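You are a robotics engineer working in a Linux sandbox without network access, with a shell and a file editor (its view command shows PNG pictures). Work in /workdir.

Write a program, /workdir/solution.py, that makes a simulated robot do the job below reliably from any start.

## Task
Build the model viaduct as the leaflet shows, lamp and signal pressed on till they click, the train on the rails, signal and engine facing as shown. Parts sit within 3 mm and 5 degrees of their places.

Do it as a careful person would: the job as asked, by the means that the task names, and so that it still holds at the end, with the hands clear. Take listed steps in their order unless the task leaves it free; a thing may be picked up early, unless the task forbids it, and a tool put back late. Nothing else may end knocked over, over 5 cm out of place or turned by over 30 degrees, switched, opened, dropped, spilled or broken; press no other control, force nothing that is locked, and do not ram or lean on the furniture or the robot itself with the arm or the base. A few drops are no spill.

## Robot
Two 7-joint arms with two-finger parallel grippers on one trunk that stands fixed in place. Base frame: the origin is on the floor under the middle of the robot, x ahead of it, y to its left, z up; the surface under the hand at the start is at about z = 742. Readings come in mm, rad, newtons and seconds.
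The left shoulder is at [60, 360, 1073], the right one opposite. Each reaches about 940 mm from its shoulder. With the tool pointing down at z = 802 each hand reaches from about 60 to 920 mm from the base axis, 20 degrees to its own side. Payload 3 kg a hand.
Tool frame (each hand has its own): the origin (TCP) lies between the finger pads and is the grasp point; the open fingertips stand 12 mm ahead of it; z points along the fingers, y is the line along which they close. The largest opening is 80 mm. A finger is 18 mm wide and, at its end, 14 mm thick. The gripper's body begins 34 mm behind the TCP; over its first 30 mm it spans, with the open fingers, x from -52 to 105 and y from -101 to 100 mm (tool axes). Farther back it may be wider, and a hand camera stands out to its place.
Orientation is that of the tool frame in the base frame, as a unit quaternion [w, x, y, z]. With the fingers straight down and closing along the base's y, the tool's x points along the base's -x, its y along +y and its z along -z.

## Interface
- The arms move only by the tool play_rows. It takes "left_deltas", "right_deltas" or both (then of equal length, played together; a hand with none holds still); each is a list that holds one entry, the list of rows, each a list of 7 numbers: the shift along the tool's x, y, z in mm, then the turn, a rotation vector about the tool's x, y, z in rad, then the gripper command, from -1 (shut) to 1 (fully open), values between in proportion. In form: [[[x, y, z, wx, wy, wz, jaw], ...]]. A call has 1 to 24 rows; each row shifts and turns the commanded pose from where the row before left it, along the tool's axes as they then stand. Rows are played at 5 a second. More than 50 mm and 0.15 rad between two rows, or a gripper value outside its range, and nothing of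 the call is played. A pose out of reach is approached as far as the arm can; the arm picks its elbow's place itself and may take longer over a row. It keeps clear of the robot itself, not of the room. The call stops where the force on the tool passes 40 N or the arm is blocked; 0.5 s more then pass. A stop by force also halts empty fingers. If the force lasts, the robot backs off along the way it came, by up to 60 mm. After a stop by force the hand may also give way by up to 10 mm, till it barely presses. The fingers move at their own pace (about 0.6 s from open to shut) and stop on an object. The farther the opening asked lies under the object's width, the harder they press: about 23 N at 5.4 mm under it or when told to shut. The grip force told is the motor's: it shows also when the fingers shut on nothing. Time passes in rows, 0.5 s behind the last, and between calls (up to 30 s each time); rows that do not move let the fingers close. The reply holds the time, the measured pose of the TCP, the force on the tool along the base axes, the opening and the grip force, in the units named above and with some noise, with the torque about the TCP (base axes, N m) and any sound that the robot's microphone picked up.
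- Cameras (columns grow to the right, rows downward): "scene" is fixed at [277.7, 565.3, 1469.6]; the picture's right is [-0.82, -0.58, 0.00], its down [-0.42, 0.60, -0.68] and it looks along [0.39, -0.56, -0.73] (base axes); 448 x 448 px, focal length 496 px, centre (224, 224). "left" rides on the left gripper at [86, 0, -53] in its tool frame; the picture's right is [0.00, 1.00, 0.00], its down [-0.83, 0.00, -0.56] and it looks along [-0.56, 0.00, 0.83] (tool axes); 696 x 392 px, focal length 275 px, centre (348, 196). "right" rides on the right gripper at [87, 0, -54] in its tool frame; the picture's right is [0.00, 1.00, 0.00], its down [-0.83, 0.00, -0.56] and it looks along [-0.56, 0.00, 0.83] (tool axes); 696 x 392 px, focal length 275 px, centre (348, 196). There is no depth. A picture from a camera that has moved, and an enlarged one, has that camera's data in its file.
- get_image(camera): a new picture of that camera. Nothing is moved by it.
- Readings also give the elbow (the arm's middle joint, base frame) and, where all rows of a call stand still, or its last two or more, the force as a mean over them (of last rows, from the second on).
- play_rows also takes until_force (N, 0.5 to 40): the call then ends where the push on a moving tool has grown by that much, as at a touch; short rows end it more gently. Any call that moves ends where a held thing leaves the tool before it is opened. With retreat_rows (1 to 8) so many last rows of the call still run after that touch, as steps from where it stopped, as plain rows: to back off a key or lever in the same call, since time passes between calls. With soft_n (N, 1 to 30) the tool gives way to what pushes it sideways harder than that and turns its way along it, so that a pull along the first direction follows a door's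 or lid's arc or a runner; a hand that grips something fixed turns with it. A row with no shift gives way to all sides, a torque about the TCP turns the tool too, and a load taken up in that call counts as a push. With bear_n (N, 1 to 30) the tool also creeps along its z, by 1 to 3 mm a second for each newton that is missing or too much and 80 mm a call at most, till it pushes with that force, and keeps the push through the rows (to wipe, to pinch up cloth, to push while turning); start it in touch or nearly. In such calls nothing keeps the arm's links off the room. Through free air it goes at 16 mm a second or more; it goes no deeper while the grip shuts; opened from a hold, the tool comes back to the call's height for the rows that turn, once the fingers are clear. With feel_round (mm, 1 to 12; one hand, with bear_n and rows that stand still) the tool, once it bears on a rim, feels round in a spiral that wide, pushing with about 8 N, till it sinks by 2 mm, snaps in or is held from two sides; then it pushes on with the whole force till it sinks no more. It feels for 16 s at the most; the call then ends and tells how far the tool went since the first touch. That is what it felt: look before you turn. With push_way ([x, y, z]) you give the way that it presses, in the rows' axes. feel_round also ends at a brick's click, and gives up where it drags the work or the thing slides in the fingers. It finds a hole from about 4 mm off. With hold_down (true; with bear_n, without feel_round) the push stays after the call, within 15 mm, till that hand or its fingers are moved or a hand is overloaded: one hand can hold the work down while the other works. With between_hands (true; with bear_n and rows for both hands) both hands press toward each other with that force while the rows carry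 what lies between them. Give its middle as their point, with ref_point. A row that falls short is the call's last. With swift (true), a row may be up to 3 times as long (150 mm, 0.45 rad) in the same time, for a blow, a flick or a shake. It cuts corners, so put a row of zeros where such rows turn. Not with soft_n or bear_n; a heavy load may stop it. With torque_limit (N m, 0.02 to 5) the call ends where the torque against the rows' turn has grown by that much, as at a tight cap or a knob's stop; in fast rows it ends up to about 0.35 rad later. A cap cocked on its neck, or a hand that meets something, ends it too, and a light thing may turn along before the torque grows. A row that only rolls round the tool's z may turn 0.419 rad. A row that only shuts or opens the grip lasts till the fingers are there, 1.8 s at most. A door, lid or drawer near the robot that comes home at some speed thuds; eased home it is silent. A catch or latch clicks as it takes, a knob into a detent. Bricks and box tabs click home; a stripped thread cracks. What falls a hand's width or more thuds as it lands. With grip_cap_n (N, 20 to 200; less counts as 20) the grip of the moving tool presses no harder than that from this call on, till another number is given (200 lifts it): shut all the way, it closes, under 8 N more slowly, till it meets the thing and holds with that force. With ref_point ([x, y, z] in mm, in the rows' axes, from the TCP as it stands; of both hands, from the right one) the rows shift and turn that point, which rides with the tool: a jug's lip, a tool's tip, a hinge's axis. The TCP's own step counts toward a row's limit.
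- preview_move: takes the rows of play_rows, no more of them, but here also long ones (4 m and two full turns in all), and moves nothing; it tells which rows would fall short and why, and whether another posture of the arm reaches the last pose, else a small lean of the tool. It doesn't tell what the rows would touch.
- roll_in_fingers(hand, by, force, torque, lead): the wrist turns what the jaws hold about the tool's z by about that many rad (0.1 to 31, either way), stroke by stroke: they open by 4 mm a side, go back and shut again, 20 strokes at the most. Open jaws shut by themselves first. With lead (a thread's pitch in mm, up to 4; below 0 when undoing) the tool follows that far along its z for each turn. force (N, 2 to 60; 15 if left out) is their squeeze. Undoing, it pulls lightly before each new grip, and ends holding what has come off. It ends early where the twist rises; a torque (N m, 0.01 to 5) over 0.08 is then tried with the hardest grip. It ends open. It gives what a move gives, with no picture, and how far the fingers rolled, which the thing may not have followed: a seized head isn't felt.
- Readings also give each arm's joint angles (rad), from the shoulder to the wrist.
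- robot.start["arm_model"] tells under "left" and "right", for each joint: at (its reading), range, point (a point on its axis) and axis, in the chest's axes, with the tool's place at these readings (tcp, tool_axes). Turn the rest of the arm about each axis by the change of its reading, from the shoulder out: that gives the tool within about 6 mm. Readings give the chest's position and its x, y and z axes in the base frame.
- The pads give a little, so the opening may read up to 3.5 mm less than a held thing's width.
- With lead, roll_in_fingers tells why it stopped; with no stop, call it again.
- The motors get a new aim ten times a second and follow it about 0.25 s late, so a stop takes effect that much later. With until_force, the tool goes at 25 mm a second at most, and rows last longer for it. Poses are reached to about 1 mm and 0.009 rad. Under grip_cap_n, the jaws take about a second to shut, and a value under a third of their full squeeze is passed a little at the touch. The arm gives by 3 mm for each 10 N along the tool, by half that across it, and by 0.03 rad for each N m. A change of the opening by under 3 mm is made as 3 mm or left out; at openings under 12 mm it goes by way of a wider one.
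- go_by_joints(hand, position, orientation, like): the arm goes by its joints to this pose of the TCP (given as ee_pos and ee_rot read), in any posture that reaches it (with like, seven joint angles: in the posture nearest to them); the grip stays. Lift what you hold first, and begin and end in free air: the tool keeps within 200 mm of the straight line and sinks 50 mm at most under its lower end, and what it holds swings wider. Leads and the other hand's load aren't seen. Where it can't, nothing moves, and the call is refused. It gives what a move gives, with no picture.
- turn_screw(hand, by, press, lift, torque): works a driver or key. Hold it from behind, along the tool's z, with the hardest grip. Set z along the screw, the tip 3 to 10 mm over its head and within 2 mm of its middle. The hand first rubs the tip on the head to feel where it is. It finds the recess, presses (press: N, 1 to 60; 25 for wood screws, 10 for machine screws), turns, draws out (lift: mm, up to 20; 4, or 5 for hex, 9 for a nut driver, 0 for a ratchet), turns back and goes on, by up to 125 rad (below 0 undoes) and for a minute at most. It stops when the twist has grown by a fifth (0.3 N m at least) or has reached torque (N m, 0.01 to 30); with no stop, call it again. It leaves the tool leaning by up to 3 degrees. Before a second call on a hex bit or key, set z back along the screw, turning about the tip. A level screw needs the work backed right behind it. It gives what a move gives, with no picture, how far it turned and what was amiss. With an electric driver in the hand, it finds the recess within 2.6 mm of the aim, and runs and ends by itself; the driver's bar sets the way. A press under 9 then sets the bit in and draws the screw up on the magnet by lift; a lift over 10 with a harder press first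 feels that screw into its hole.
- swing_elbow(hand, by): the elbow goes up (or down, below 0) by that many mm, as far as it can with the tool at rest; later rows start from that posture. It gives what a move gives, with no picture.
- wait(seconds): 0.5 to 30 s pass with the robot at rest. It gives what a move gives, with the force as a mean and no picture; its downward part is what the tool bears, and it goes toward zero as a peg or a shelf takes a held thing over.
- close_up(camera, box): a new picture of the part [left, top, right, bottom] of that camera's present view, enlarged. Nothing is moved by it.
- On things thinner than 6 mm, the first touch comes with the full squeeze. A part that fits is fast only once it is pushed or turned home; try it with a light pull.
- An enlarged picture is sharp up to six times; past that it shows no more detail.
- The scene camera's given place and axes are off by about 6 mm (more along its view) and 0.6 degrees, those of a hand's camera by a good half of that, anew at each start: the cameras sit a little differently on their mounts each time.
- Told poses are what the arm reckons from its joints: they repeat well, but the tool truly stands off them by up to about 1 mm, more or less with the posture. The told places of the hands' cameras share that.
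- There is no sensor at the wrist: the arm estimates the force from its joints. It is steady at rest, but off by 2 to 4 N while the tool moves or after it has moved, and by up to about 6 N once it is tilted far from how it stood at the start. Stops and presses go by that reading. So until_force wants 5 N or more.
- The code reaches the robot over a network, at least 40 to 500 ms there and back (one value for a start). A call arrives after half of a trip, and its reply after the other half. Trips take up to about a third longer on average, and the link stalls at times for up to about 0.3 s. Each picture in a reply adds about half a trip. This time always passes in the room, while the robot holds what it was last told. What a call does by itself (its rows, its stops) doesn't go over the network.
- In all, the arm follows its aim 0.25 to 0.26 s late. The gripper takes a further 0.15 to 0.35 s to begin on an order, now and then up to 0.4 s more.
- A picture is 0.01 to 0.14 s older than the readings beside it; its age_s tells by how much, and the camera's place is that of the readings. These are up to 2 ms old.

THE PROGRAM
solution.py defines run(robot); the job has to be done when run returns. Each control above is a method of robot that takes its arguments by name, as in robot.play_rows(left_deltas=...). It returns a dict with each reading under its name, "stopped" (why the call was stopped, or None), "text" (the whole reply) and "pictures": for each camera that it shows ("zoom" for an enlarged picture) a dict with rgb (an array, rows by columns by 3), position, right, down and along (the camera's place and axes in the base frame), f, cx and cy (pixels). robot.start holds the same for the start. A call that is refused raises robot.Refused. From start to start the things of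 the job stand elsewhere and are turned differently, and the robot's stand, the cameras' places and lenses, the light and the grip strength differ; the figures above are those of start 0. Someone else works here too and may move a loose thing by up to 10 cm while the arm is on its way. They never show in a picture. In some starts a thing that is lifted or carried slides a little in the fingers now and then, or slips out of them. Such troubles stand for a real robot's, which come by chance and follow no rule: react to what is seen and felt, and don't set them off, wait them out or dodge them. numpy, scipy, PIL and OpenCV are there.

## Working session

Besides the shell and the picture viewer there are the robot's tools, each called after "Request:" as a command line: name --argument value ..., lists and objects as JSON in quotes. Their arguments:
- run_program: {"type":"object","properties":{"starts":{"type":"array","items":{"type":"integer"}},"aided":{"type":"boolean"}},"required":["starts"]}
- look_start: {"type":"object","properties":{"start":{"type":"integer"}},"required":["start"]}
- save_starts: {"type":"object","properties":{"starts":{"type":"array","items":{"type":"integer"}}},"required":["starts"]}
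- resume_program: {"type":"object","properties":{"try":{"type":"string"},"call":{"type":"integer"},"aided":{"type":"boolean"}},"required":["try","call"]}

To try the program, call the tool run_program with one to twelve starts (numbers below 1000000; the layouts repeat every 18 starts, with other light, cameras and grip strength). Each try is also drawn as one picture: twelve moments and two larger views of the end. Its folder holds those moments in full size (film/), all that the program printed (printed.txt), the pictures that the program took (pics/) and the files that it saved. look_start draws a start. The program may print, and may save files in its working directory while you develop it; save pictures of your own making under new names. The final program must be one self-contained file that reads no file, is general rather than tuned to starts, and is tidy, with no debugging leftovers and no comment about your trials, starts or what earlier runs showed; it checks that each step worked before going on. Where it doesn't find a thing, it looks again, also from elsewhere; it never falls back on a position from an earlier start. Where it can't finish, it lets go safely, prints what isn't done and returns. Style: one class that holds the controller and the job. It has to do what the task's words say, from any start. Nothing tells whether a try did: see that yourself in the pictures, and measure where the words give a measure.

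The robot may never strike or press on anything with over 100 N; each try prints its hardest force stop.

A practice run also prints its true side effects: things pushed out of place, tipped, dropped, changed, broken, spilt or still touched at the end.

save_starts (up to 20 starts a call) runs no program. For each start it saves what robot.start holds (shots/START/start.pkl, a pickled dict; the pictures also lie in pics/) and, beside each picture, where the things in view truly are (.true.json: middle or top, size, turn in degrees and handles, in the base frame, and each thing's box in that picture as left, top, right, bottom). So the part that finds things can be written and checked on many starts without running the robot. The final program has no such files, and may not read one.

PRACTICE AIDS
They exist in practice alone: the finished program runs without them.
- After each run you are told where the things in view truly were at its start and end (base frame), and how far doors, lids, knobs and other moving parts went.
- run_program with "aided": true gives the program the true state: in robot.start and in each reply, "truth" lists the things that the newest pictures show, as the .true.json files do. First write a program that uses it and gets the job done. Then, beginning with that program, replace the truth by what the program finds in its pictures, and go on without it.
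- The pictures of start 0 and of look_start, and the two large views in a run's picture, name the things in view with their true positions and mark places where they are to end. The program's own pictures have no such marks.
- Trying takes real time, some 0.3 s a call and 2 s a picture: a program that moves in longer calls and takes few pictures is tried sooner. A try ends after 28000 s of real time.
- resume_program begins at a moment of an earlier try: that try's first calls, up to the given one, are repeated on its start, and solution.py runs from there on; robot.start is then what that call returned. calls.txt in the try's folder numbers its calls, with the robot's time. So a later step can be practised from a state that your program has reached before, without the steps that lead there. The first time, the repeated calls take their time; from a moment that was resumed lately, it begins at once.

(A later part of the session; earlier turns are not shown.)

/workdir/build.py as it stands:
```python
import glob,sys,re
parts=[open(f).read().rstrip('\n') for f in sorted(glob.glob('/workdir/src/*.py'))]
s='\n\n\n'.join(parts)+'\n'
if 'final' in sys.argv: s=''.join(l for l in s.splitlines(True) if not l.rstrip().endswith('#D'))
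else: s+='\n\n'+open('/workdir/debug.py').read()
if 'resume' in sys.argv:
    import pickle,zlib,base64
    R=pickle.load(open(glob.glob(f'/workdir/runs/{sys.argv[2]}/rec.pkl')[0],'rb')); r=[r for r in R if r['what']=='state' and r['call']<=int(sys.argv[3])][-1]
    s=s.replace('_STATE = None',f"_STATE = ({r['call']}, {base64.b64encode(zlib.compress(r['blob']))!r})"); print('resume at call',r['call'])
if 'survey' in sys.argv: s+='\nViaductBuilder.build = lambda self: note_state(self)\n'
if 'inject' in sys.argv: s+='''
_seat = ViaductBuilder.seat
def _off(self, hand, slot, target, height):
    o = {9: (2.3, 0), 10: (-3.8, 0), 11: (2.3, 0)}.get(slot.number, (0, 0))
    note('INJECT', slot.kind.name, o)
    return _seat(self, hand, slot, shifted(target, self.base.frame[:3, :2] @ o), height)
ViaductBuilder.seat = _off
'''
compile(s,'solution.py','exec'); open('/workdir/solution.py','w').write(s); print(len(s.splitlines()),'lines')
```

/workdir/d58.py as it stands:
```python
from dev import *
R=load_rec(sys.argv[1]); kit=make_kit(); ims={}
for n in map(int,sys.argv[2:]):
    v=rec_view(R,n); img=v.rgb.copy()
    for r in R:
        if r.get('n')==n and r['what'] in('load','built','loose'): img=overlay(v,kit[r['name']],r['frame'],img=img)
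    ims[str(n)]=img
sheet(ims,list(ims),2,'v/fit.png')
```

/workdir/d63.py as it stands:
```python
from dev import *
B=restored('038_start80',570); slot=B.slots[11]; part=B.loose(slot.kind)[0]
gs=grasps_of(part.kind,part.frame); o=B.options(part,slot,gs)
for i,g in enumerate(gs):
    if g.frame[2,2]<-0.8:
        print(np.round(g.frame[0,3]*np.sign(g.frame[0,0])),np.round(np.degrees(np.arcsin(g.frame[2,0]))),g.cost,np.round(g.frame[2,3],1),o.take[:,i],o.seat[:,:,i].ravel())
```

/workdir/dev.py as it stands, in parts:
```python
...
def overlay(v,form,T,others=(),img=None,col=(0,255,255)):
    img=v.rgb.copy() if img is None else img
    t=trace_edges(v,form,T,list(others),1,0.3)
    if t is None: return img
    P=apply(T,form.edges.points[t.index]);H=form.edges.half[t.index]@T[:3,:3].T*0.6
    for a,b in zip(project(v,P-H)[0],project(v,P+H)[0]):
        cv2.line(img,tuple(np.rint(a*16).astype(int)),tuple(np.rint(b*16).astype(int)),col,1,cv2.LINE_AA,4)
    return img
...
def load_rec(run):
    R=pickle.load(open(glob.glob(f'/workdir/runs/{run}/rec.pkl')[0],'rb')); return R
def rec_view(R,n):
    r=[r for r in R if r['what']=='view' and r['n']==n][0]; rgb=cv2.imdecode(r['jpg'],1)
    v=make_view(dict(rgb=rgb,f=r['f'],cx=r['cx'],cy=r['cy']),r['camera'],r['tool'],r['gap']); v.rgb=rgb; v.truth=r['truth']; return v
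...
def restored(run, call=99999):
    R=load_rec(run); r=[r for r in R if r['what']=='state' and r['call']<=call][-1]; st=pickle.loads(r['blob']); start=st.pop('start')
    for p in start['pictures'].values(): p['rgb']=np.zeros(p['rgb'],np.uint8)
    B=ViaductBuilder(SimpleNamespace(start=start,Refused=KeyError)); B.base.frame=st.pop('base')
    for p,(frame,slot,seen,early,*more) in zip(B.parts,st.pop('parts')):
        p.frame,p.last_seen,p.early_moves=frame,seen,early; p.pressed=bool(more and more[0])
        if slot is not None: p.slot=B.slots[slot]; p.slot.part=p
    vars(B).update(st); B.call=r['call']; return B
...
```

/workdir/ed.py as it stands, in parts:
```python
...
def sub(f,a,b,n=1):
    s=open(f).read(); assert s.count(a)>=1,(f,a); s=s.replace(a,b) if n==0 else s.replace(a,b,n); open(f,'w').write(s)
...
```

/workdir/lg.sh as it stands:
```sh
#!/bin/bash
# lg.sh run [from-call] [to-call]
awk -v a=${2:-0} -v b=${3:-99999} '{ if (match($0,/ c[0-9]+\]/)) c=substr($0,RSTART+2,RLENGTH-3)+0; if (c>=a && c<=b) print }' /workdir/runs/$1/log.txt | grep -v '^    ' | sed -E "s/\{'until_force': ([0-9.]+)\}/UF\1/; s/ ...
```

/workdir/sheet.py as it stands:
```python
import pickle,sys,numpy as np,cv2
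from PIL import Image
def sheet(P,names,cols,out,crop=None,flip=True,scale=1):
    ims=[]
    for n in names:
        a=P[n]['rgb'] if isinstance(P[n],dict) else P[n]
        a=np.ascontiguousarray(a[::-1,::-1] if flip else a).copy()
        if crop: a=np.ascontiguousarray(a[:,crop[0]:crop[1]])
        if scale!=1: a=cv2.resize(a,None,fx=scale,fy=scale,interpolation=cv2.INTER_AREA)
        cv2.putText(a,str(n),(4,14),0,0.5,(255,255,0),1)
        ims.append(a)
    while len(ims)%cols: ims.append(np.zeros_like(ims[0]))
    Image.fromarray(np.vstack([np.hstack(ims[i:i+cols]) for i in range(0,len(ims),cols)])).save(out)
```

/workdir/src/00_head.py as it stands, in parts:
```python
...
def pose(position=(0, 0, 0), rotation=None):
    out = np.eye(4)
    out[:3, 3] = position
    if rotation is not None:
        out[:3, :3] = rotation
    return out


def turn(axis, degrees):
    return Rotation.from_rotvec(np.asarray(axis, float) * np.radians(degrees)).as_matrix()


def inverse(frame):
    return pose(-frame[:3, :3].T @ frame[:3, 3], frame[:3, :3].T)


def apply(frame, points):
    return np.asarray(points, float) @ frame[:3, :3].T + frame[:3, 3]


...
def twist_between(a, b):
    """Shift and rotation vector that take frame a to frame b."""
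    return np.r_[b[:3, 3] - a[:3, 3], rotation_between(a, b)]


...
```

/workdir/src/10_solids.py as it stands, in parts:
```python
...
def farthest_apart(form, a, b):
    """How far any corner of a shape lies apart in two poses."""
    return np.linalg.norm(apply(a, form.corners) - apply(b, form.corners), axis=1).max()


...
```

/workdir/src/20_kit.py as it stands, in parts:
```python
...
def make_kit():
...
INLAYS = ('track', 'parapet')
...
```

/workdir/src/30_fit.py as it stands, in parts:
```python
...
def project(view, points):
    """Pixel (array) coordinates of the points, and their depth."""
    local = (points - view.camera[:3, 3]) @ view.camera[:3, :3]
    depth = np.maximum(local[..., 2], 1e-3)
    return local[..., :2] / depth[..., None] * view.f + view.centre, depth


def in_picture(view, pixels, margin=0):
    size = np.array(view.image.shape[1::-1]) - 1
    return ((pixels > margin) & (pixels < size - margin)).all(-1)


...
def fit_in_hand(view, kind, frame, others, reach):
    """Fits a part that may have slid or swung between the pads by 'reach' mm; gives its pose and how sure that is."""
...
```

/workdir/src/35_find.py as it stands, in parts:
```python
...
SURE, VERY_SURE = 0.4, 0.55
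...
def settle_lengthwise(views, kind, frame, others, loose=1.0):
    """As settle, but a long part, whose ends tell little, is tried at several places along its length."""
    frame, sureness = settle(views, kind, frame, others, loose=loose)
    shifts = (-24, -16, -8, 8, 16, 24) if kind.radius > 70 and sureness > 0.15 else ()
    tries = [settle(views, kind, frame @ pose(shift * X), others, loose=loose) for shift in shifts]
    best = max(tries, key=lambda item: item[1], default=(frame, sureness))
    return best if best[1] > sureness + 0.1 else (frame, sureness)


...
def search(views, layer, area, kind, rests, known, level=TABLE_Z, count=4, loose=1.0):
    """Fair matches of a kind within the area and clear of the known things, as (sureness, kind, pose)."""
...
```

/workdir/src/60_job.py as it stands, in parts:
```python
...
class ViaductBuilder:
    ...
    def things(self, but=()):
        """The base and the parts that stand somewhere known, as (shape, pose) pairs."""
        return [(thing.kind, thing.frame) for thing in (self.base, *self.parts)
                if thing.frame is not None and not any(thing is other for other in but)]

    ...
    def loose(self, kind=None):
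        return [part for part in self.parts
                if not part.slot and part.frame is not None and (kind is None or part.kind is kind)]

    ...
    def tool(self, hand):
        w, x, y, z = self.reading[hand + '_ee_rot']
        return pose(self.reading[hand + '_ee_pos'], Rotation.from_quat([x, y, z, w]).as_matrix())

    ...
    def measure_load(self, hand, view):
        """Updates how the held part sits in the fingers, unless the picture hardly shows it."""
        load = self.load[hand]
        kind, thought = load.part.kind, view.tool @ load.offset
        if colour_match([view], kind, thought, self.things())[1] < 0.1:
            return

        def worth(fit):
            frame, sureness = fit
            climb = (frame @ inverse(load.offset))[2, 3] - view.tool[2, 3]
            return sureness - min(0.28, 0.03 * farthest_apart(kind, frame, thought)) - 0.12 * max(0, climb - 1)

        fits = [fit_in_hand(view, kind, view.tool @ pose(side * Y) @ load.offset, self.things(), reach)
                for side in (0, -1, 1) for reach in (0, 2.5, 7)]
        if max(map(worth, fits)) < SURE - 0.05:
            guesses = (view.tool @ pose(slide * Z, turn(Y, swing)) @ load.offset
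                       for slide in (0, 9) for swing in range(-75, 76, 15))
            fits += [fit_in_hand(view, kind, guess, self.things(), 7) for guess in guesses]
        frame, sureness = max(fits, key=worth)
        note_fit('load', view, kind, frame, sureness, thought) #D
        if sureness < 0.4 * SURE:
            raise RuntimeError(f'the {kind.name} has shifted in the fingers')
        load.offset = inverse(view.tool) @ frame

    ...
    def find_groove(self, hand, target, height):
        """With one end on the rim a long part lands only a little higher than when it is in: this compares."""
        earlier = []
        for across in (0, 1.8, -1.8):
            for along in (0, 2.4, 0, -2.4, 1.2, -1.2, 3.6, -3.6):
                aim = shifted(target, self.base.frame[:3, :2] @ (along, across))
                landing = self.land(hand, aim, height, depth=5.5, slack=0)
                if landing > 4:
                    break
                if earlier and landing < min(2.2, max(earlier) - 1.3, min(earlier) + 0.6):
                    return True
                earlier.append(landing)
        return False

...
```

```bash
cd /workdir; export OMP_NUM_THREADS=1 OPENBLAS_NUM_THREADS=1; cat > d64.py <<'E'
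from dev import *
kit=make_kit()
for run in sorted(glob.glob('runs/03[5-8]_*')):
    b=os.path.basename(run)
    try: R=load_rec(b)
    except Exception as e: continue
    out=[]; grp={}
    for r in R:
        if r['what']=='built' and r['name'] in('parapet',):
            grp.setdefault(r['n'],[]).append(r)
    for n,rs in grp.items():
        s=[]
        for r in rs:
            rel=inverse(r['prior'])@r['frame']; e=apply(rel,np.array([[-85,0,0],[85,0,0]]))
            s.append(f"x{rel[0,3]:+.1f} z{e[0,2]:+.1f}/{e[1,2]:+.1f}")
        out.append(' '.join(s))
    print(b[:3],b[9:],' | '.join(out[-6:]))
E
python d64.py
```

```text
035 62 x+0.4 z-0.8/-1.8 | x+0.2 z-1.8/-2.2 | x+0.2 z-0.9/-0.5 | x-0.1 z-0.5/-1.8 | x+0.0 z-0.6/-1.1 | x-0.1 z-0.2/-1.8
035 63 x-0.2 z-1.0/-2.6 | x-0.4 z-0.5/-0.9 | x-0.5 z-0.2/-3.0 | x-0.9 z-0.4/-2.0 | x+0.1 z-1.0/-2.4 | x-0.1 z+0.5/-2.4
035 64 
035 65 x+0.3 z-2.4/-0.6 | x+0.2 z-1.0/-0.3 | x+0.1 z-2.3/-1.3 | x-0.1 z-0.8/+0.3 | x-0.2 z-2.1/-0.5 | x-0.6 z-2.4/-0.2
035 66 x+0.7 z-1.1/-0.4 | x+0.5 z-1.7/-0.2 | x+0.4 z-0.4/-0.4 | x+0.2 z-0.8/-0.8 | x+0.9 z-2.0/-0.3 | x+0.4 z-1.1/-1.0
035 67 x-1.2 z-1.7/-1.4 x-0.5 z-1.3/-0.8 | x-0.8 z+0.3/-0.7 x-0.1 z-1.1/-1.4 | x-0.5 z+0.4/-1.0 | x-0.5 z-0.0/-1.7 | x-1.3 z+0.3/-0.0 | x-0.5 z-0.2/-0.8
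035 68 x+0.1 z-1.4/-3.0 | x+0.2 z+0.9/+1.2 | x+0.1 z-1.0/-1.7 | x-0.2 z-0.5/-2.6 | x+0.6 z+1.9/+1.4 | x-0.2 z-0.2/-2.3
036 67 
037 64 x+0.4 z-0.5/+1.4 | x+1.7 z-0.0/-0.2 | x+0.1 z-0.0/+0.2 | x+0.2 z-0.8/+1.1 | x+0.7 z-0.4/+0.2
037 67 x+0.3 z-0.2/-1.8 | x+0.6 z-1.0/-1.2 | x+0.0 z-0.9/-1.5 | x+0.3 z-0.5/-2.1 | x+0.8 z-1.0/-1.3 | x+1.0 z-1.0/-2.3
037 69 x-0.1 z-1.4/-0.6 | x-0.3 z-0.9/-1.6 | x-0.4 z-0.7/-1.4 | x-0.4 z-1.2/-1.3 | x-0.1 z-1.5/-0.3 | x-0.1 z-0.4/-1.6
037 70 x+0.3 z-1.1/-1.6 | x-0.2 z-0.5/-0.3 | x+0.2 z+0.1/-1.1 | x-0.3 z-0.9/-0.9 | x+0.3 z-1.1/-0.9 | x+0.3 z-0.2/-2.2
037 71 x+0.4 z-1.5/-1.7 | x-0.0 z-0.9/-1.2 | x+0.1 z-1.2/-0.9 | x-0.1 z-1.2/-0.4 | x+0.2 z-1.6/-2.2 | x+2.3 z-0.5/-1.7
037 72 x+0.5 z-1.3/-1.1 | x+0.4 z-1.9/-0.2 | x+0.2 z-0.0/-0.7 | x+0.1 z-1.8/-0.8 | x+0.2 z-1.8/-0.4 | x+0.6 z-1.0/-1.3
037 73 x+0.1 z-1.3/-1.0 | x+0.7 z-1.9/-0.6 | x+0.2 z-1.5/-0.5 | x+0.5 z-1.1/-0.4 | x+0.7 z-1.7/-0.6 | x+2.8 z+0.3/+1.6
038 74 x+0.4 z-0.6/-1.4 | x-0.1 z-2.0/-0.8 | x+0.2 z-0.3/-0.5 | x-0.4 z-1.7/-1.4 | x-0.1 z-1.2/-1.1 | x-0.0 z-1.5/-1.4
038 75 x+0.2 z-1.5/-0.1 | x-0.6 z+0.0/-1.9 | x+0.1 z-0.1/+1.8 x+0.2 z-1.0/-0.7 | x-0.3 z-0.3/-0.6 x-0.2 z-1.7/-0.5 | x+1.1 z+1.2/+2.2 | x+0.2 z-1.0/-1.9
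038 76 x+0.1 z-0.1/-0.2 | x-0.3 z-0.1/-1.3 | x+0.4 z-0.4/-0.9 | x+0.2 z-2.1/-0.6 | x+0.6 z+0.3/-0.5 | x+0.8 z-0.2/-1.8
038 77 x+0.2 z-0.5/-1.5 | x-0.5 z-0.3/-1.4 | x-0.1 z-0.6/-1.7 | x-0.5 z-1.2/-0.9 | x+0.0 z-1.6/-1.3 | x-0.3 z-0.4/-1.8
038 78 x+0.1 z-0.2/-1.6 | x+0.4 z-0.1/+0.3 | x-0.0 z+0.9/-0.6 | x+0.1 z+0.2/-1.2 | x-1.1 z-3.0/-0.4 | x-0.3 z+0.6/-1.4
038 79 x+0.5 z-1.1/-0.5 | x+0.4 z-2.3/-1.1 | x+0.4 z-0.7/-0.4 | x+0.5 z-2.3/-1.3 | x+0.8 z-2.1/-0.1 | x+0.1 z+0.2/-1.4
038 80 x-0.1 z-0.4/-0.7 | x-2.9 z+4.1/-0.9 | x-0.2 z-1.8/-0.8 | x-2.7 z-0.4/-1.2 | x-3.7 z+1.7/+0.5 | x-2.2 z-0.2/-1.1
```

```bash
cd /workdir; export OMP_NUM_THREADS=1 OPENBLAS_NUM_THREADS=1; cat > d65.py <<'E'
from dev import *
kit=make_kit(); n=Counter()
for run in sorted(glob.glob('runs/03[0-8]_*')):
    b=os.path.basename(run)
    try: R=load_rec(b)
    except Exception as e: continue
    for r in R:
        if r['what']=='built' and r['name'] in('parapet','deck','track') and r['sure']>0.3:
            k=kit[r['name']]; m=apply(inverse(r['prior'])@r['frame'],k.centre)-k.centre; n[r['name']]+=1
            a,c=np.linalg.norm(m*(0.4,1,1)),np.linalg.norm(m*(0.8,1,1))
            if a<2.7 and c>2.7 or (a<2.7 and abs(m[0])>2.2): print(b,r['n'],r['name'],m,round(r['sure'],2),round(a,1),round(c,1))
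print(n)
E
python d65.py
```

```text
030_start30 75 parapet [ 2.87 -0.43  0.28] 0.69 1.3 2.4
030_start30 95 parapet [-2.74  1.06 -0.81] 0.62 1.7 2.6
030_start30 96 parapet [-3.83  1.02 -0.11] 0.67 1.8 3.2
030_start30 103 parapet [-3.97  0.03  1.12] 0.64 1.9 3.4
030_start30 104 parapet [-3.53  1.33 -1.2 ] 0.59 2.3 3.3
030_start30 113 parapet [-2.84  0.48  0.03] 0.6 1.2 2.3
030_start30 114 parapet [-3.52  0.81 -0.49] 0.69 1.7 3.0
030_start30 121 parapet [-3.11  0.37  0.05] 0.51 1.3 2.5
030_start30 122 parapet [-3.53  0.96 -0.74] 0.54 1.9 3.1
030_start47 70 parapet [ 3.67 -0.31 -0.11] 0.71 1.5 3.0
031_start41 73 parapet [ 3.68 -0.02 -0.31] 0.74 1.5 3.0
031_start48 115 parapet [ 2.91  2.07 -0.98] 0.78 2.6 3.3
031_start48 119 parapet [-3.69  1.79 -0.81] 0.84 2.5 3.5
032_start37 73 parapet [ 4.05  0.68 -0.09] 0.93 1.8 3.3
032_start37 103 parapet [ 2.22  0.01 -0.35] 0.79 1.0 1.8
032_start52 86 parapet [-3.61  0.04 -0.08] 0.86 1.4 2.9
032_start52 91 parapet [ 3.68  0.01 -0.1 ] 0.72 1.5 2.9
032_start55 115 parapet [ 1.5   0.36 -2.53] 0.72 2.6 2.8
033_start54 72 parapet [ 2.48 -0.05 -0.5 ] 0.78 1.1 2.0
033_start54 89 parapet [ 3.24  1.24 -0.52] 0.65 1.9 2.9
033_start56 65 parapet [ 3.64 -1.19 -0.35] 0.92 1.9 3.2
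034_start54 72 parapet [ 2.43  0.73 -0.62] 0.81 1.4 2.2
034_start61 95 parapet [ 3.38 -0.08 -0.74] 0.81 1.5 2.8
034_start62 137 parapet [-3.    0.43 -0.44] 0.97 1.4 2.5
035_start62 79 parapet [ 3.47 -0.55 -1.14] 0.92 1.9 3.0
035_start63 72 parapet [ 2.28  0.51 -0.68] 0.69 1.2 2.0
035_start65 101 track [ 0.82  1.26 -2.33] 0.69 2.7 2.7
035_start68 112 track [ 2.86  0.66 -1.04] 0.51 1.7 2.6
037_start71 115 parapet [ 2.39  0.26 -1.09] 0.68 1.5 2.2
037_start73 122 parapet [ 2.69 -0.45  0.97] 0.65 1.5 2.4
038_start77 81 parapet [-2.66  0.15 -0.71] 0.86 1.3 2.2
038_start77 85 parapet [ 3.08  1.87 -0.99] 0.82 2.4 3.2
038_start77 101 track [ 2.49  0.79 -0.01] 0.64 1.3 2.1
038_start80 116 parapet [-2.59 -0.12  1.62] 0.78 1.9 2.6
038_start80 119 parapet [-2.65  0.65 -0.64] 0.81 1.4 2.3
038_start80 122 parapet [-2.64 -0.1   1.6 ] 0.81 1.9 2.6
038_start80 125 parapet [-2.68  0.77 -0.79] 0.83 1.5 2.4
038_start80 136 parapet [-3.59 -0.09  1.1 ] 0.69 1.8 3.1
038_start80 139 parapet [-2.2   0.54 -0.66] 0.74 1.2 2.0
Counter({'parapet': 387, 'track': 160, 'deck': 42})
```

```bash
cd /workdir; for r in runs/03[578]_*; do b=$(basename $r); echo -n "${b:9}: "; W=200 ./lg.sh $b | awk '/PLAN/{k=$3; n=1} /play/{if (match($0,/t=[0-9]+ \[[^]]*\]/)) {s=substr($0,RSTART,RLENGTH); gsub(/[]\[]/," ",s); m=split(s,a," "); z=a[4]}} /landed/{if (k=="track") {if (n) printf "| "; n=0; c++; if (c<14) printf "%.1f(%.1f) ", $3, z-860}} /MISHAP/{if (k=="track") {printf "M "; c=0}}'; echo; done; grep -n "parapet" src/*.py
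```

```text
62: | 0.5(9.2) 2.9(11.6) 0.5(9.2) 
63: | 0.4(8.1) 2.6(10.3) 0.4(8.1) 
64: 
65: M | -0.2(9.1) 0.9(10.3) -0.8(8.6) 
66: | -0.1(10.2) 2.4(12.7) -0.2(10.1) 
67: | -0.1(9.6) 1.2(10.9) -0.5(9.3) 
68: | 1.1(8.3) 3.0(10.2) 1.3(8.5) 
64: | -0.0(8.2) 1.6(9.8) 0.1(8.3) 
67: | -1.1(8.8) 1.5(11.4) -1.3(8.6) 
69: | -0.2(8.7) 2.4(11.3) -0.5(8.4) 
70: | -0.5(8.9) 1.9(11.3) -0.7(8.7) 
71: | -0.1(9.0) 2.5(11.6) -0.3(8.8) 
72: | -0.1(8.4) 1.4(9.8) -0.1(8.3) 
73: | 0.3(9.2) 2.8(11.7) 0.5(9.4) 
74: | -0.1(8.8) 2.8(11.7) -0.0(8.9) 
75: | 0.1(9.3) 1.1(10.3) 0.0(9.2) 2.7(11.9) -0.1(9.1) 
76: | -0.4(8.8) 2.0(11.2) -0.7(8.5) 
77: | -0.8(9.1) 0.5(10.4) -0.8(9.1) 1.5(11.4) -1.1(8.8) 
78: | 0.2(8.3) 2.7(10.8) 0.0(8.1) 
79: | -0.9(10.6) 1.7(13.2) -0.7(10.8) 
80: | 0.3(8.1) 2.4(10.2) 0.6(8.4) 
src/20_kit.py:58:def parapet_solids():
src/20_kit.py:152:             make_kind('parapet', parapet_solids(), 2), make_kind('lamp', lamp_solids(), 8, 2.5),
src/20_kit.py:163:         ('parapet', (0, 21.5, 109), 0), ('parapet', (0, -21.5, 109), 0),
src/20_kit.py:167:INLAYS = ('track', 'parapet')
src/50_grasp.py:15:    'parapet': [(Y, (0, 0, 15.5), 8.2, 3, 18), (Y, (0, 0, 15.5), 8.2, 3, 34), (Y, (0, 0, 15.5), 8.2, 3, 0)],
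src/60_job.py:914:        """Poses near the one over a slot from which the held part doesn't hide it; a parapet needs a step back."""
src/60_job.py:917:        steps = (50, 30, 0) if slot.kind.name == 'parapet' else (0,)
```

```bash
cd /workdir; export OMP_NUM_THREADS=1 OPENBLAS_NUM_THREADS=1; cat > d66.py <<'E'
import re,glob,os,numpy as np
for run in sorted(glob.glob('runs/03[2-8]_*')):
    if not os.path.exists(run+'/log.txt'): continue
    L=open(run+'/log.txt').read().split('\n'); k=None; mat=None
    for l in L:
        m=re.search(r'\] world \(?\[?([^\])]*)',l)
        if m: mat=[float(x) for x in re.findall(r'-?[\d.]+',m.group(1).replace('float64',''))][:4]
        if 'PLAN' in l: k=l.split()[3]; toslot=l.endswith('slot'); grip=None; lands=[]; lean=re.search(r'lean (\d+)',l).group(1); mis=False
        if k!='parapet' or not toslot: continue
        m=re.search(r'loose v\d+ parapet [\d.]+ <([-\d.]+),([-\d.]+),([-\d.]+) yaw[-\d.]+ tilt([\d.]+)',l)
        if m: loose=[float(x) for x in m.groups()]
        m=re.search(r't=\d+ \[([^\]]*)\].* gap ([\d.]+)',l)
        if m:
            z=float(m.group(1).split()[2])
            if grip is None and float(m.group(2))<9: grip=z
        if 'landed' in l: lands.append((float(l.split()[-1]),z))
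        if '] built' in l and lands and grip and loose[3]<5 and lean in('14','15','16'):
            on=mat and mat[0]<loose[0]<mat[2] and mat[1]<loose[1]<mat[3]
            true=742 if on else 740
            print(os.path.basename(run)[:3],run[-2:],'mat' if on else 'tab',f'fit{loose[2]-true:+.1f} tool{grip-true-26.4:+.1f} in{lands[-1][1]-877.4:+.1f} rim{max(z for a,z in lands if a<4)-877.4-2.5:+.1f}'); k=None
E
python d66.py | column -c 200
```

```text
bash: column: command not found
Exception ignored on flushing sys.stdout:
BrokenPipeError: [Errno 32] Broken pipe
```

```bash
cd /workdir; python d66.py | paste - - - 
```

```text
032 37 mat fit-0.3 tool-0.6 in+0.8 rim-0.6	032 37 mat fit+0.5 tool+0.5 in+0.9 rim-1.6	032 46 mat fit-0.5 tool-0.7 in+0.0 rim-2.5
032 46 mat fit+0.0 tool+0.1 in+0.2 rim-2.3	032 52 mat fit+0.5 tool+0.6 in+0.5 rim-2.0	032 52 mat fit+1.7 tool+1.5 in+1.4 rim-1.0
032 54 mat fit+1.4 tool+1.9 in+1.4 rim-1.1	032 55 mat fit-1.4 tool-2.2 in+0.1 rim-2.4	032 55 mat fit-0.9 tool-1.0 in+0.3 rim-1.0
033 51 mat fit+0.3 tool+0.5 in+0.6 rim-1.9	033 51 mat fit+0.9 tool+1.5 in+1.2 rim+1.5	033 54 mat fit+0.9 tool+0.8 in+2.9 rim+0.4
033 54 mat fit+1.6 tool+2.6 in+2.1 rim-0.4	033 56 mat fit+0.4 tool-0.0 in-0.2 rim-2.7	033 56 mat fit-0.1 tool-0.3 in-0.3 rim-2.8
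033 57 mat fit-0.3 tool+0.2 in+0.1 rim-2.4	033 57 mat fit-0.6 tool-0.3 in-0.1 rim-2.6	033 58 mat fit-0.2 tool-0.0 in+0.0 rim-0.3
033 58 mat fit-0.2 tool+1.4 in+1.3 rim-1.2	033 59 mat fit-0.2 tool+0.5 in+0.3 rim-2.2	033 59 mat fit+0.3 tool-0.1 in+0.0 rim-2.5
033 60 mat fit+1.3 tool+1.7 in+1.6 rim-0.9	034 54 mat fit+0.1 tool+0.2 in+0.2 rim+0.6	034 54 mat fit+1.5 tool+2.2 in+1.9 rim+2.2
034 61 mat fit+0.7 tool-0.1 in-0.4 rim-0.2	034 61 mat fit+0.4 tool+0.3 in-0.2 rim+0.2	034 62 tab fit+1.4 tool+1.3 in+2.0 rim+0.8
034 62 mat fit-0.4 tool+0.7 in+7.6 rim+2.8	034 62 tab fit+1.8 tool+1.4 in+0.6 rim-0.9	035 62 tab fit+1.7 tool+1.6 in+1.5 rim+1.8
035 62 mat fit-0.3 tool+0.4 in+1.2 rim+0.0	035 63 mat fit-0.2 tool+0.1 in+0.0 rim-0.2	035 63 mat fit+0.4 tool+0.9 in+0.9 rim+1.4
035 65 mat fit+0.7 tool+0.6 in+0.5 rim+0.7	035 65 mat fit+0.1 tool+0.8 in+0.7 rim+0.5	035 66 mat fit+0.9 tool+1.3 in+0.8 rim+0.8
035 66 mat fit+1.0 tool+1.8 in+0.0 rim+0.4	035 67 mat fit+0.6 tool+0.2 in+1.8 rim+1.9	035 68 mat fit+0.0 tool+0.4 in+0.7 rim+0.3
035 68 mat fit+0.3 tool-0.6 in+0.3 rim-0.4	037 64 mat fit+0.4 tool+0.3 in+0.0 rim+0.3	037 64 mat fit+0.5 tool+0.5 in+0.2 rim+0.4
037 67 mat fit+0.3 tool+1.6 in+2.9 rim+3.1	037 67 mat fit+0.5 tool+0.4 in+0.4 rim+0.4	037 69 mat fit-0.2 tool-0.0 in-0.2 rim-0.1
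037 69 mat fit+0.3 tool+1.1 in+0.8 rim+0.6	037 70 mat fit-0.6 tool-0.5 in-0.1 rim-0.7	037 70 mat fit-0.2 tool-1.0 in+0.2 rim-0.8
037 71 mat fit+0.1 tool+0.1 in-0.1 rim-0.1	037 72 mat fit+0.8 tool+1.1 in+0.8 rim+0.9	037 72 mat fit+1.0 tool+1.5 in+1.1 rim+1.3
037 73 mat fit+0.3 tool+1.0 in+1.4 rim+1.2	037 73 mat fit+0.2 tool-0.0 in+1.0 rim-0.1	038 74 mat fit+0.4 tool+1.4 in+1.5 rim+1.4
038 74 mat fit-0.8 tool-0.0 in+0.7 rim+0.1	038 75 mat fit+0.2 tool+0.4 in+0.1 rim+0.1	038 75 mat fit-0.4 tool+0.2 in-0.2 rim-0.1
038 76 mat fit+0.0 tool+1.0 in+0.8 rim+1.2	038 76 mat fit+0.0 tool+0.5 in+0.5 rim+0.3	038 77 mat fit-0.1 tool+1.2 in+0.9 rim+1.1
038 77 mat fit-0.6 tool-0.4 in+0.1 rim-0.3	038 78 mat fit-0.8 tool-1.1 in+0.4 rim-0.5	038 79 mat fit-0.1 tool+1.2 in+2.3 rim+2.6
038 79 mat fit+0.3 tool+1.2 in+3.3 rim+3.8	038 80 mat fit-0.8 tool-0.0 in-0.2 rim+0.4	038 80 tab fit-0.8 tool-1.8 in+0.7 rim+0.2
```

```bash
cd /workdir; cp -r src src_038; cat ed.py; grep -n "settle_lengthwise" src/*.py; cat > e82.py <<'E'
from ed import *
sub(G,"""    'parapet': [(Y, (0, 0, 15.5), 8.2, 3, 18), (Y, (0, 0, 15.5), 8.2, 3, 34), (Y, (0, 0, 15.5), 8.2, 3, 0)],""",
"""    'parapet': [(Y, (0, 0, 15.5), 8.2, 2, 10), (Y, (0, 0, 15.5), 8.2, 2, 24), (Y, (0, 0, 15.5), 8.2, 2, 0)],""")
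sub(J,"""        earlier = []
        for across in (0, 1.8, -1.8):
            for along""","""        for across in (0, 1.8, -1.8):
            earlier = []
            for along""")
sub(F,"""    best = max(tries, key=lambda item: item[1], default=(frame, sureness))
""","""    if kind.name in INLAYS:
        tries = [fit for fit in tries
                 if any(in_picture(view, project(view, apply(fit[0], kind.corners))[0]).all() for view in views)]
    best = max(tries, key=lambda item: item[1], default=(frame, sureness))
""")
E
python e82.py; export OMP_NUM_THREADS=1 OPENBLAS_NUM_THREADS=1; python d63.py; W=190 ./lg.sh 038_start75 0 130 | grep -v "\] play" | cut -c1-170 | tail -50
```

```text
import re
def sub(f,a,b,n=1):
    s=open(f).read(); assert s.count(a)>=1,(f,a); s=s.replace(a,b) if n==0 else s.replace(a,b,n); open(f,'w').write(s)
def redef(f,name,new):
    """replace a top-level function or a method by name"""
    s=open(f).read(); m=re.search(r'^( *)def '+name+r'\(',s,re.M); assert m,name; ind=m.group(1)
    e=re.compile(r'\n\n+(?= {0,%d}[^ \n])'%len(ind)).search(s,m.end()); end=e.start() if e else len(s)
    open(f,'w').write(s[:m.start()]+new.strip('\n')+(s[end:] if e else '\n'))
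H,S,K,T,F,A,G,J=('src/'+n+'.py' for n in ('00_head','10_solids','20_kit','30_fit','35_find','40_arm','50_grasp','60_job'))
src/35_find.py:265:def settle_lengthwise(views, kind, frame, others, loose=1.0):
src/60_job.py:378:                        part.frame = settle_lengthwise(near, kind, frame, self.things())[0]
src/60_job.py:495:        frame, sureness = settle_lengthwise([view], kind, part.frame, others, loose=3)
10.0 0.0 0.0 25.5 [0.06 1.05] [3.84 6.9   inf 3.84]
7.0 15.0 0.0 27.4 [0.41 0.43] [4.05 4.05 7.06 4.08]
3.0 30.0 0.0 28.4 [1.48 1.48] [ inf 5.09 5.16 5.16]
17.0 -30.0 0.0 28.4 [inf inf] [5.16  inf  inf 5.09]
13.0 -15.0 0.0 27.4 [0.99  inf] [4.08  inf  inf 4.05]
10.0 0.0 0.0 25.5 [0.06 0.56] [ inf 3.84 3.84 6.9 ]
13.0 -15.0 0.0 27.4 [0.41 0.41] [ inf 4.05 4.08  inf]
17.0 -30.0 0.0 28.4 [1.48 1.48] [ inf 5.09 5.16  inf]
3.0 30.0 0.0 28.4 [1.51  inf] [5.16 5.16  inf 5.09]
7.0 15.0 0.0 27.4 [0.42 1.96] [7.06 4.08 4.05 4.05]
24.0 0.0 0.4 25.5 [0.06 1.49] [3.84  inf  inf 3.84]
21.0 15.0 0.4 27.4 [0.41 0.54] [3.57 3.61  inf 3.61]
17.0 30.0 0.4 28.4 [1.48 1.48] [6.81 5.67 5.73 5.73]
31.0 -30.0 0.4 28.4 [inf inf] [5.73  inf  inf 5.67]
27.0 -15.0 0.4 27.4 [1.11  inf] [3.61  inf  inf 3.57]
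24.0 0.0 0.4 25.5 [0.06 0.31] [ inf 3.84 3.84  inf]
27.0 -15.0 0.4 27.4 [0.41 0.41] [ inf 3.57 3.61  inf]
31.0 -30.0 0.4 28.4 [1.48 1.48] [ inf 5.67 5.73  inf]
17.0 30.0 0.4 28.4 [1.51  inf] [5.73 5.73 6.81 5.67]
21.0 15.0 0.4 27.4 [0.42 1.5 ] [ inf 3.61 3.57 3.61]
-0.0 0.0 0.8 25.5 [0.06 0.79] [3.84 6.62  inf 3.84]
-3.0 15.0 0.8 27.4 [0.41 0.41] [3.57 3.57 6.25 3.61]
-7.0 30.0 0.8 28.4 [1.48 1.48] [ inf 5.67 5.73 5.73]
7.0 -30.0 0.8 28.4 [inf inf] [5.73  inf  inf 5.67]
3.0 -15.0 0.8 27.4 [0.91 2.32] [3.61  inf  inf 3.57]
0.0 0.0 0.8 25.5 [0.06 0.79] [ inf 3.84 3.84 6.62]
3.0 -15.0 0.8 27.4 [0.41 0.41] [ inf 3.57 3.61  inf]
7.0 -30.0 0.8 28.4 [1.48 1.48] [ inf 5.67 5.73  inf]
-7.0 30.0 0.8 28.4 [1.51  inf] [5.73 5.73  inf 5.67]
-3.0 15.0 0.8 27.4 [0.42 2.32] [6.25 3.61 3.57 3.57]
[c28] straighten left None
[c49] calibrate right 4 6 [-2.5 4.6 -3.3] 0.51 <671.2,-27.3,742.0 yaw-72.7 tilt0.0>
[c49] found deck 0.89 <524.4,-90.6,742.4 yaw-89.2 tilt0.5>
[c49] found track 0.84 <472.0,-326.0,743.3 yaw129.2 tilt0.7>
[c49] found arch 0.68 <472.8,300.7,742.1 yaw112.7 tilt0.5>
[c49] found arch 0.65 <508.3,200.1,741.9 yaw87.8 tilt0.7>
[c49] found arch 0.61 <604.2,336.2,742.4 yaw175.8 tilt0.2>
[c49] found lamp 0.90 <694.4,-322.2,750.0 yaw-127.5 tilt94.2>
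[c49] found parapet 0.88 <587.2,-335.8,742.4 yaw86.9 tilt0.4>
[c49] found parapet 0.87 <632.7,-286.9,742.6 yaw89.8 tilt0.9>
[c49] found pier 0.79 <607.1,200.3,742.2 yaw97.7 tilt0.7>
[c49] found pier 0.77 <680.6,210.2,742.2 yaw139.8 tilt0.4>
[c49] found signal 0.76 <689.3,-349.1,750.9 yaw-15.0 tilt95.5>
[c49] found wagon 0.69 <759.7,-372.2,742.4 yaw115.0 tilt1.3>
[c49] found abutment 0.66 <696.4,276.7,742.6 yaw67.9 tilt0.3>
[c49] found engine 0.64 <701.4,-244.7,742.6 yaw147.8 tilt0.7>
[c49] found abutment 0.62 <608.5,272.3,742.6 yaw-107.7 tilt0.4>
[c49] found hut 0.60 <512.7,94.6,742.2 yaw157.6 tilt1.0>
[c49] world [ 469. -395. 799. 365.] []
[c49] state 279
[c49] PLAN abutment left cost 0.10 w 13 lean 0 0 from <696.4,276.7,742.6 yaw67.9 tilt0.3> to slot
[c54] loose v21 abutment 0.86 <697.2,276.6,742.7 yaw67.8 tilt0.4> d [0.4 0.2 0.1] [-0.3 -0.5 -0.1]
[c61] load v22 abutment 0.35 <682.7,145.9,787.7 yaw106.8 tilt45.2> d [28.6 9. -7.2] [ 13.5 -43.3 -0.2]
[c61] site v22 asm 0.90 <670.9,-27.3,742.3 yaw-72.8 tilt0.2> d [ 0. -0. -0.] [-0. 0. -0.]
[c64] load v23 abutment 0.39 <639.4,74.5,761.4 yaw106.6 tilt0.4> d [ 0. 0.2 -1.1] [ 0.1 -0.2 -0.3]
[c64] site v23 asm 0.86 <671.2,-27.2,742.1 yaw-72.8 tilt0.3> d [ 0. 0. -0.] [-0. -0. -0.]
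[c64] miss [0.6 0.8 1.2]
[c67] landed 7.35
[c71] landed 5.95
[c75] landed 8.35
[c78] landed 7.04
[c82] landed 9.96
[c85] load v24 abutment 0.39 <640.2,73.7,761.6 yaw107.3 tilt0.4> d [ 0.5 -0.8 -1.1] [0.1 0.1 0.3]
[c85] site v24 asm 0.86 <671.1,-27.1,742.2 yaw-72.8 tilt0.2> d [ 0. 0. -0.] [-0. 0. -0.]
[c85] miss [0.8 1.5 1.4]
[c88] landed 9.09
[c91] landed 8.79
[c94] landed 8.68
[c97] landed 6.58
[c101] landed 8.60
[c104] load v25 abutment 0.37 <639.4,75.2,763.0 yaw106.8 tilt0.6> d [-0.2 -0.3 0.3] [-0.1 0. -0.1]
[c104] site v25 asm 0.84 <671.0,-27.0,742.3 yaw-72.8 tilt0.2> d [ 0. 0. -0.] [-0. 0. 0.]
[c104] miss [0.2 0.9 0.2]
[c107] landed 6.43
[c111] landed 5.53
[c115] landed 7.62
[c119] landed 9.12
[c122] landed 8.73
[c123] MISHAP the abutment does not go in
[c129] state 279
```

```bash
cd /workdir; export OMP_NUM_THREADS=1 OPENBLAS_NUM_THREADS=1; python d58.py 038_start75 22 23 24 25
```

```text
(no output)
```

View /workdir/v/fit.png

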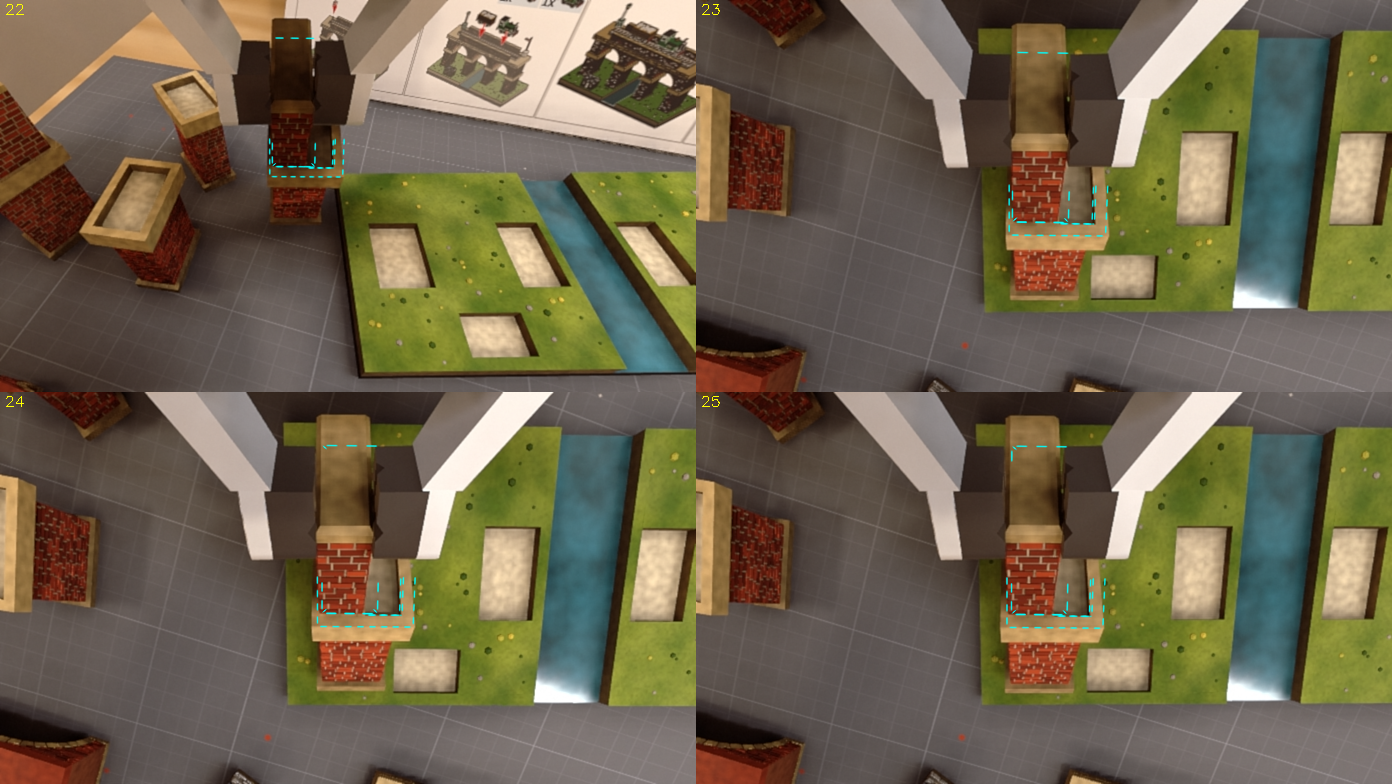

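```bash
cd /workdir; export OMP_NUM_THREADS=1 OPENBLAS_NUM_THREADS=1; W=190 ./lg.sh 038_start75 54 62; cat > d67.py <<'E'
from dev import *
B=restored('038_start75',50); R=load_rec('038_start75'); v=rec_view(R,22); r=[r for r in R if r['what']=='load' and r['n']==22][0]
k=B.kit['abutment']; part=min(B.loose(k),key=lambda p:abs(p.frame[0,3]-696)); part.frame=None
off=inverse(v.tool)@r['prior']; ims={}
res=[]
for x in (-14,-7,0,7,14):
  for z in (-7,0,7,14,21):
    for sw in (-30,-15,0,15,30):
        f,s=fit_in_hand(v,k,v.tool@pose((x,0,z),turn(Y,sw))@off,B.things(),7)
        res.append((s,x,z,sw,f))
res.sort(key=lambda t:-t[0])
for s,x,z,sw,f in res[:8]:
    print(round(s,2),x,z,sw,twist_between(pose(),inverse(v.tool)@f@inverse(off))*np.r_[1,1,1,57,57,57])
ims['prior']=overlay(v,k,r['prior']); ims['best']=overlay(v,k,res[0][4])
for reach in (0,2.5,7):
    f,s=fit_in_hand(v,k,r['prior'],B.things(),reach); print(reach,s,twist_between(pose(),inverse(v.tool)@f@inverse(off))*np.r_[1,1,1,57,57,57])
sheet(ims,list(ims),2,'v/fit.png')
E
python d67.py
```

```text
[c54] loose v21 abutment 0.86 <697.2,276.6,742.7 yaw67.8 tilt0.4> d [0.4 0.2 0.1] [-0.3 -0.5 -0.1]
[c55] play l 4 UF10 t=149 [698.5 280.9 856.6] err [-0.3 -0.9 -0.1] 0.43 F [-2.7, -1.3, 1.5] gap 22.10 el 1294 
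[c56] play l 9 UF7 t=151 [698.8 281. 821.7] err [ 0. -0.8 -0. ] 0.42 F [-0.4, -1.1, 0.5] gap 22.10 el 1278 
[c57] play l 1 t=153 [698.7 281. 821.7] err [-0.1 -0.8 -0. ] 0.18 F [-1.1, -1.9, 0.3] gap 13.10 el 1278 
[c58] play l 5 t=155 [698.5 280.5 847.1] err [-0.2 -1. 0.4] 0.18 F [-1.8, -0.9, -2.9] gap 13.10 el 1291 
[c59] play l 24 t=161 [626.6 135.1 855.3] err [-1.3 0.3 -0.2] 0.35 F [-0.4, -1.0, -1.8] gap 12.60 el 1314 
[c60] play l 2 t=162 [620.4 132.5 860.2] err [-1.1 -0.1 0.2] 0.38 F [0.0, -1.3, -2.0] gap 12.60 el 1317 
[c61] load v22 abutment 0.35 <682.7,145.9,787.7 yaw106.8 tilt45.2> d [28.6 9. -7.2] [ 13.5 -43.3 -0.2]
[c61] site v22 asm 0.90 <670.9,-27.3,742.3 yaw-72.8 tilt0.2> d [ 0. -0. -0.] [-0. 0. -0.]
[c62] play l 13 t=167 [644.2 82.3 872.1] err [-0.3 -0.2 1.6] 0.30 F [-1.8, 0.8, 1.1] gap 12.60 el 1169 
0.47 -14 14 -15 [-18.08   0.9   16.51  -0.5  -14.26   0.22]
0.46 -14 21 -15 [-18.07   0.9   16.5   -0.46 -14.26   0.25]
0.45 -7 14 -15 [-16.1    1.03  15.98  -0.08 -18.42   0.17]
0.39 -14 7 -15 [-17.     0.91  15.71   0.04 -14.5    0.32]
0.36 -14 21 -30 [-11.21  -0.41  22.64  -0.28 -37.13  -0.03]
0.35 -7 7 -15 [-15.11   1.05  13.97   0.26 -15.05   0.2 ]
0.35 -7 21 -30 [-11.16  -0.38  22.6   -0.24 -37.14  -0.02]
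0.3 0 7 -30 [ -5.04   1.17  16.25   0.38 -37.5    0.36]
0 0.06875992120318804 [ 0.77 -0.33  0.02 -0.14 -1.31  0.27]
2.5 0.06911164769570306 [-1.06 -0.09  2.17  0.    3.29 -0.04]
7 0.13045753493521992 [-6.7   0.    4.1   0.01 -7.58  0.43]
```

View /workdir/v/fit.png

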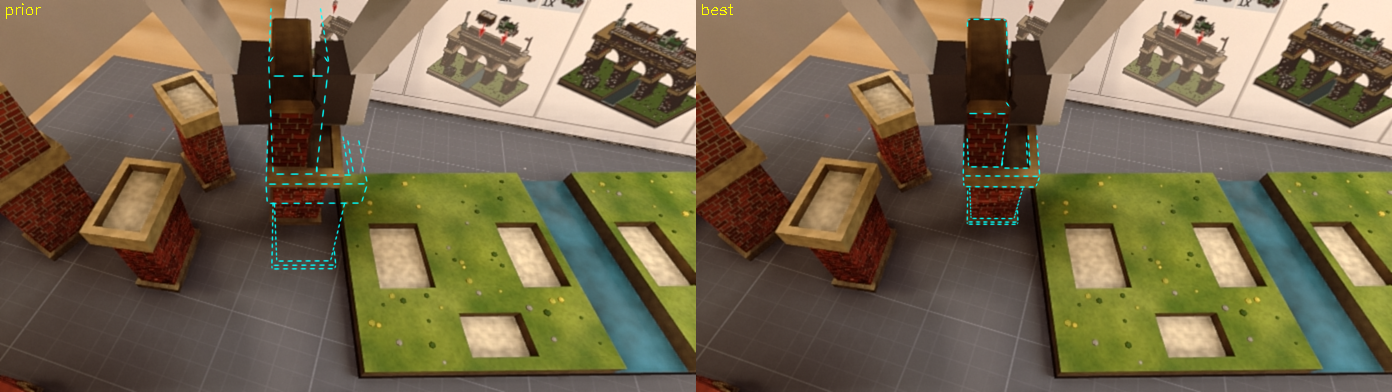

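```bash
cd /workdir; export OMP_NUM_THREADS=1 OPENBLAS_NUM_THREADS=1; cat > d68.py <<'E'
import re,glob,os,numpy as np
for run in sorted(glob.glob('runs/0[23][0-9]_*')):
    if not os.path.exists(run+'/log.txt') or os.path.basename(run)<'026': continue
    L=open(run+'/log.txt').read().split('\n')
    for i,l in enumerate(L):
        m=re.search(r'load v(\d+) (\w+) ([\d.]+) <.*> d \[([^\]]*)\] \[([^\]]*)\]',l)
        if m:
            d=np.linalg.norm([float(x) for x in m.group(4).split()]); a=np.linalg.norm([float(x) for x in m.group(5).split()])
            if d>6 or a>9:
                nxt=next((x for x in L[i+1:] if 'MISHAP' in x or '] state' in x),'')
                print(os.path.basename(run),m.group(1),m.group(2),m.group(3),f'd{d:.0f} a{a:.0f}',nxt.split('] ',1)[-1][:50])
E
python d68.py
```

```text
032_start51 56 arch 0.72 d17 a1 state 290
033_start54 92 wagon 0.72 d9 a48 MISHAP the wagon has swung round in the fingers
037_start67 120 signal 0.84 d6 a18 MISHAP the signal has swung round in the fingers
038_start75 22 abutment 0.35 d31 a45 MISHAP the abutment does not go in
```

```bash
cd /workdir; cat > e83.py <<'E'
from ed import *
sub(J,"""        if sureness < 0.4 * SURE:
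            raise RuntimeError(f'the {kind.name} has shifted""","""        if sureness < (0.4 * SURE if farthest_apart(kind, frame, thought) < 15 else SURE + 0.05):
            raise RuntimeError(f'the {kind.name} has shifted""")
E
python e83.py; python reflow.py; python build.py final && python lint.py; python build.py
```

```text
2578 lines
unused local paint in solid
unused local top in solid
unused local length in block
unused local width in block
unused local at in block
unused local at in lathe
unused local angles in lathe
unused local zs in plate
unused local paint in plate
unused local top in plate
unused local x0 in plate
unused local x1 in plate
unused local field in gathered
unused local moved in gathered
unused local x0 in arch_solids
unused local z0 in arch_solids
unused local x1 in arch_solids
unused local z1 in arch_solids
unused local rim in wheels
unused local gap in finger_solids
unused local grown in finger_solids
unused local sections in finger_solids
unused local side in finger_solids
unused local half in finger_solids
unused local levels in finger_solids
unused local form in trace_all
unused local frame in trace_all
unused local others in trace_all
unused local reach in trace_all
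unused local width in trace_all
unused local known in find_strangers
unused local covered in better_match
unused local reaches in calibrate
unused local sighting in calibrate
unused local facing in pinches_of
unused local near in pinches_of
unused local reach in pinches_of
unused local spot in stages_at
unused local cloud in stages_at
unused local step in way_over
unused local skin in best_bends
unused local relief in best_bends
unused local rotation in meeting_pose
unused local middle in meeting_pose
unused local chest in __init__
unused local but in things
unused local kind in loose
unused local jaw in deltas
unused local swing in sweep
unused local near in sweep
unused local far in sweep
unused local large in find_lost
unused local swing in look_closely
unused local right in free_spots
unused local left in free_spots
unused local unfit in options
unused local makeshift in best_plan
unused local take in plan_hand_over
unused local takers in plan_hand_over
unused local part in last_slot_for
unused local grasp in put_away
unused local mishap in build
unused globals {'run'}
unused methods {'run', '__init__'} unknown attrs set()
2665 lines
```

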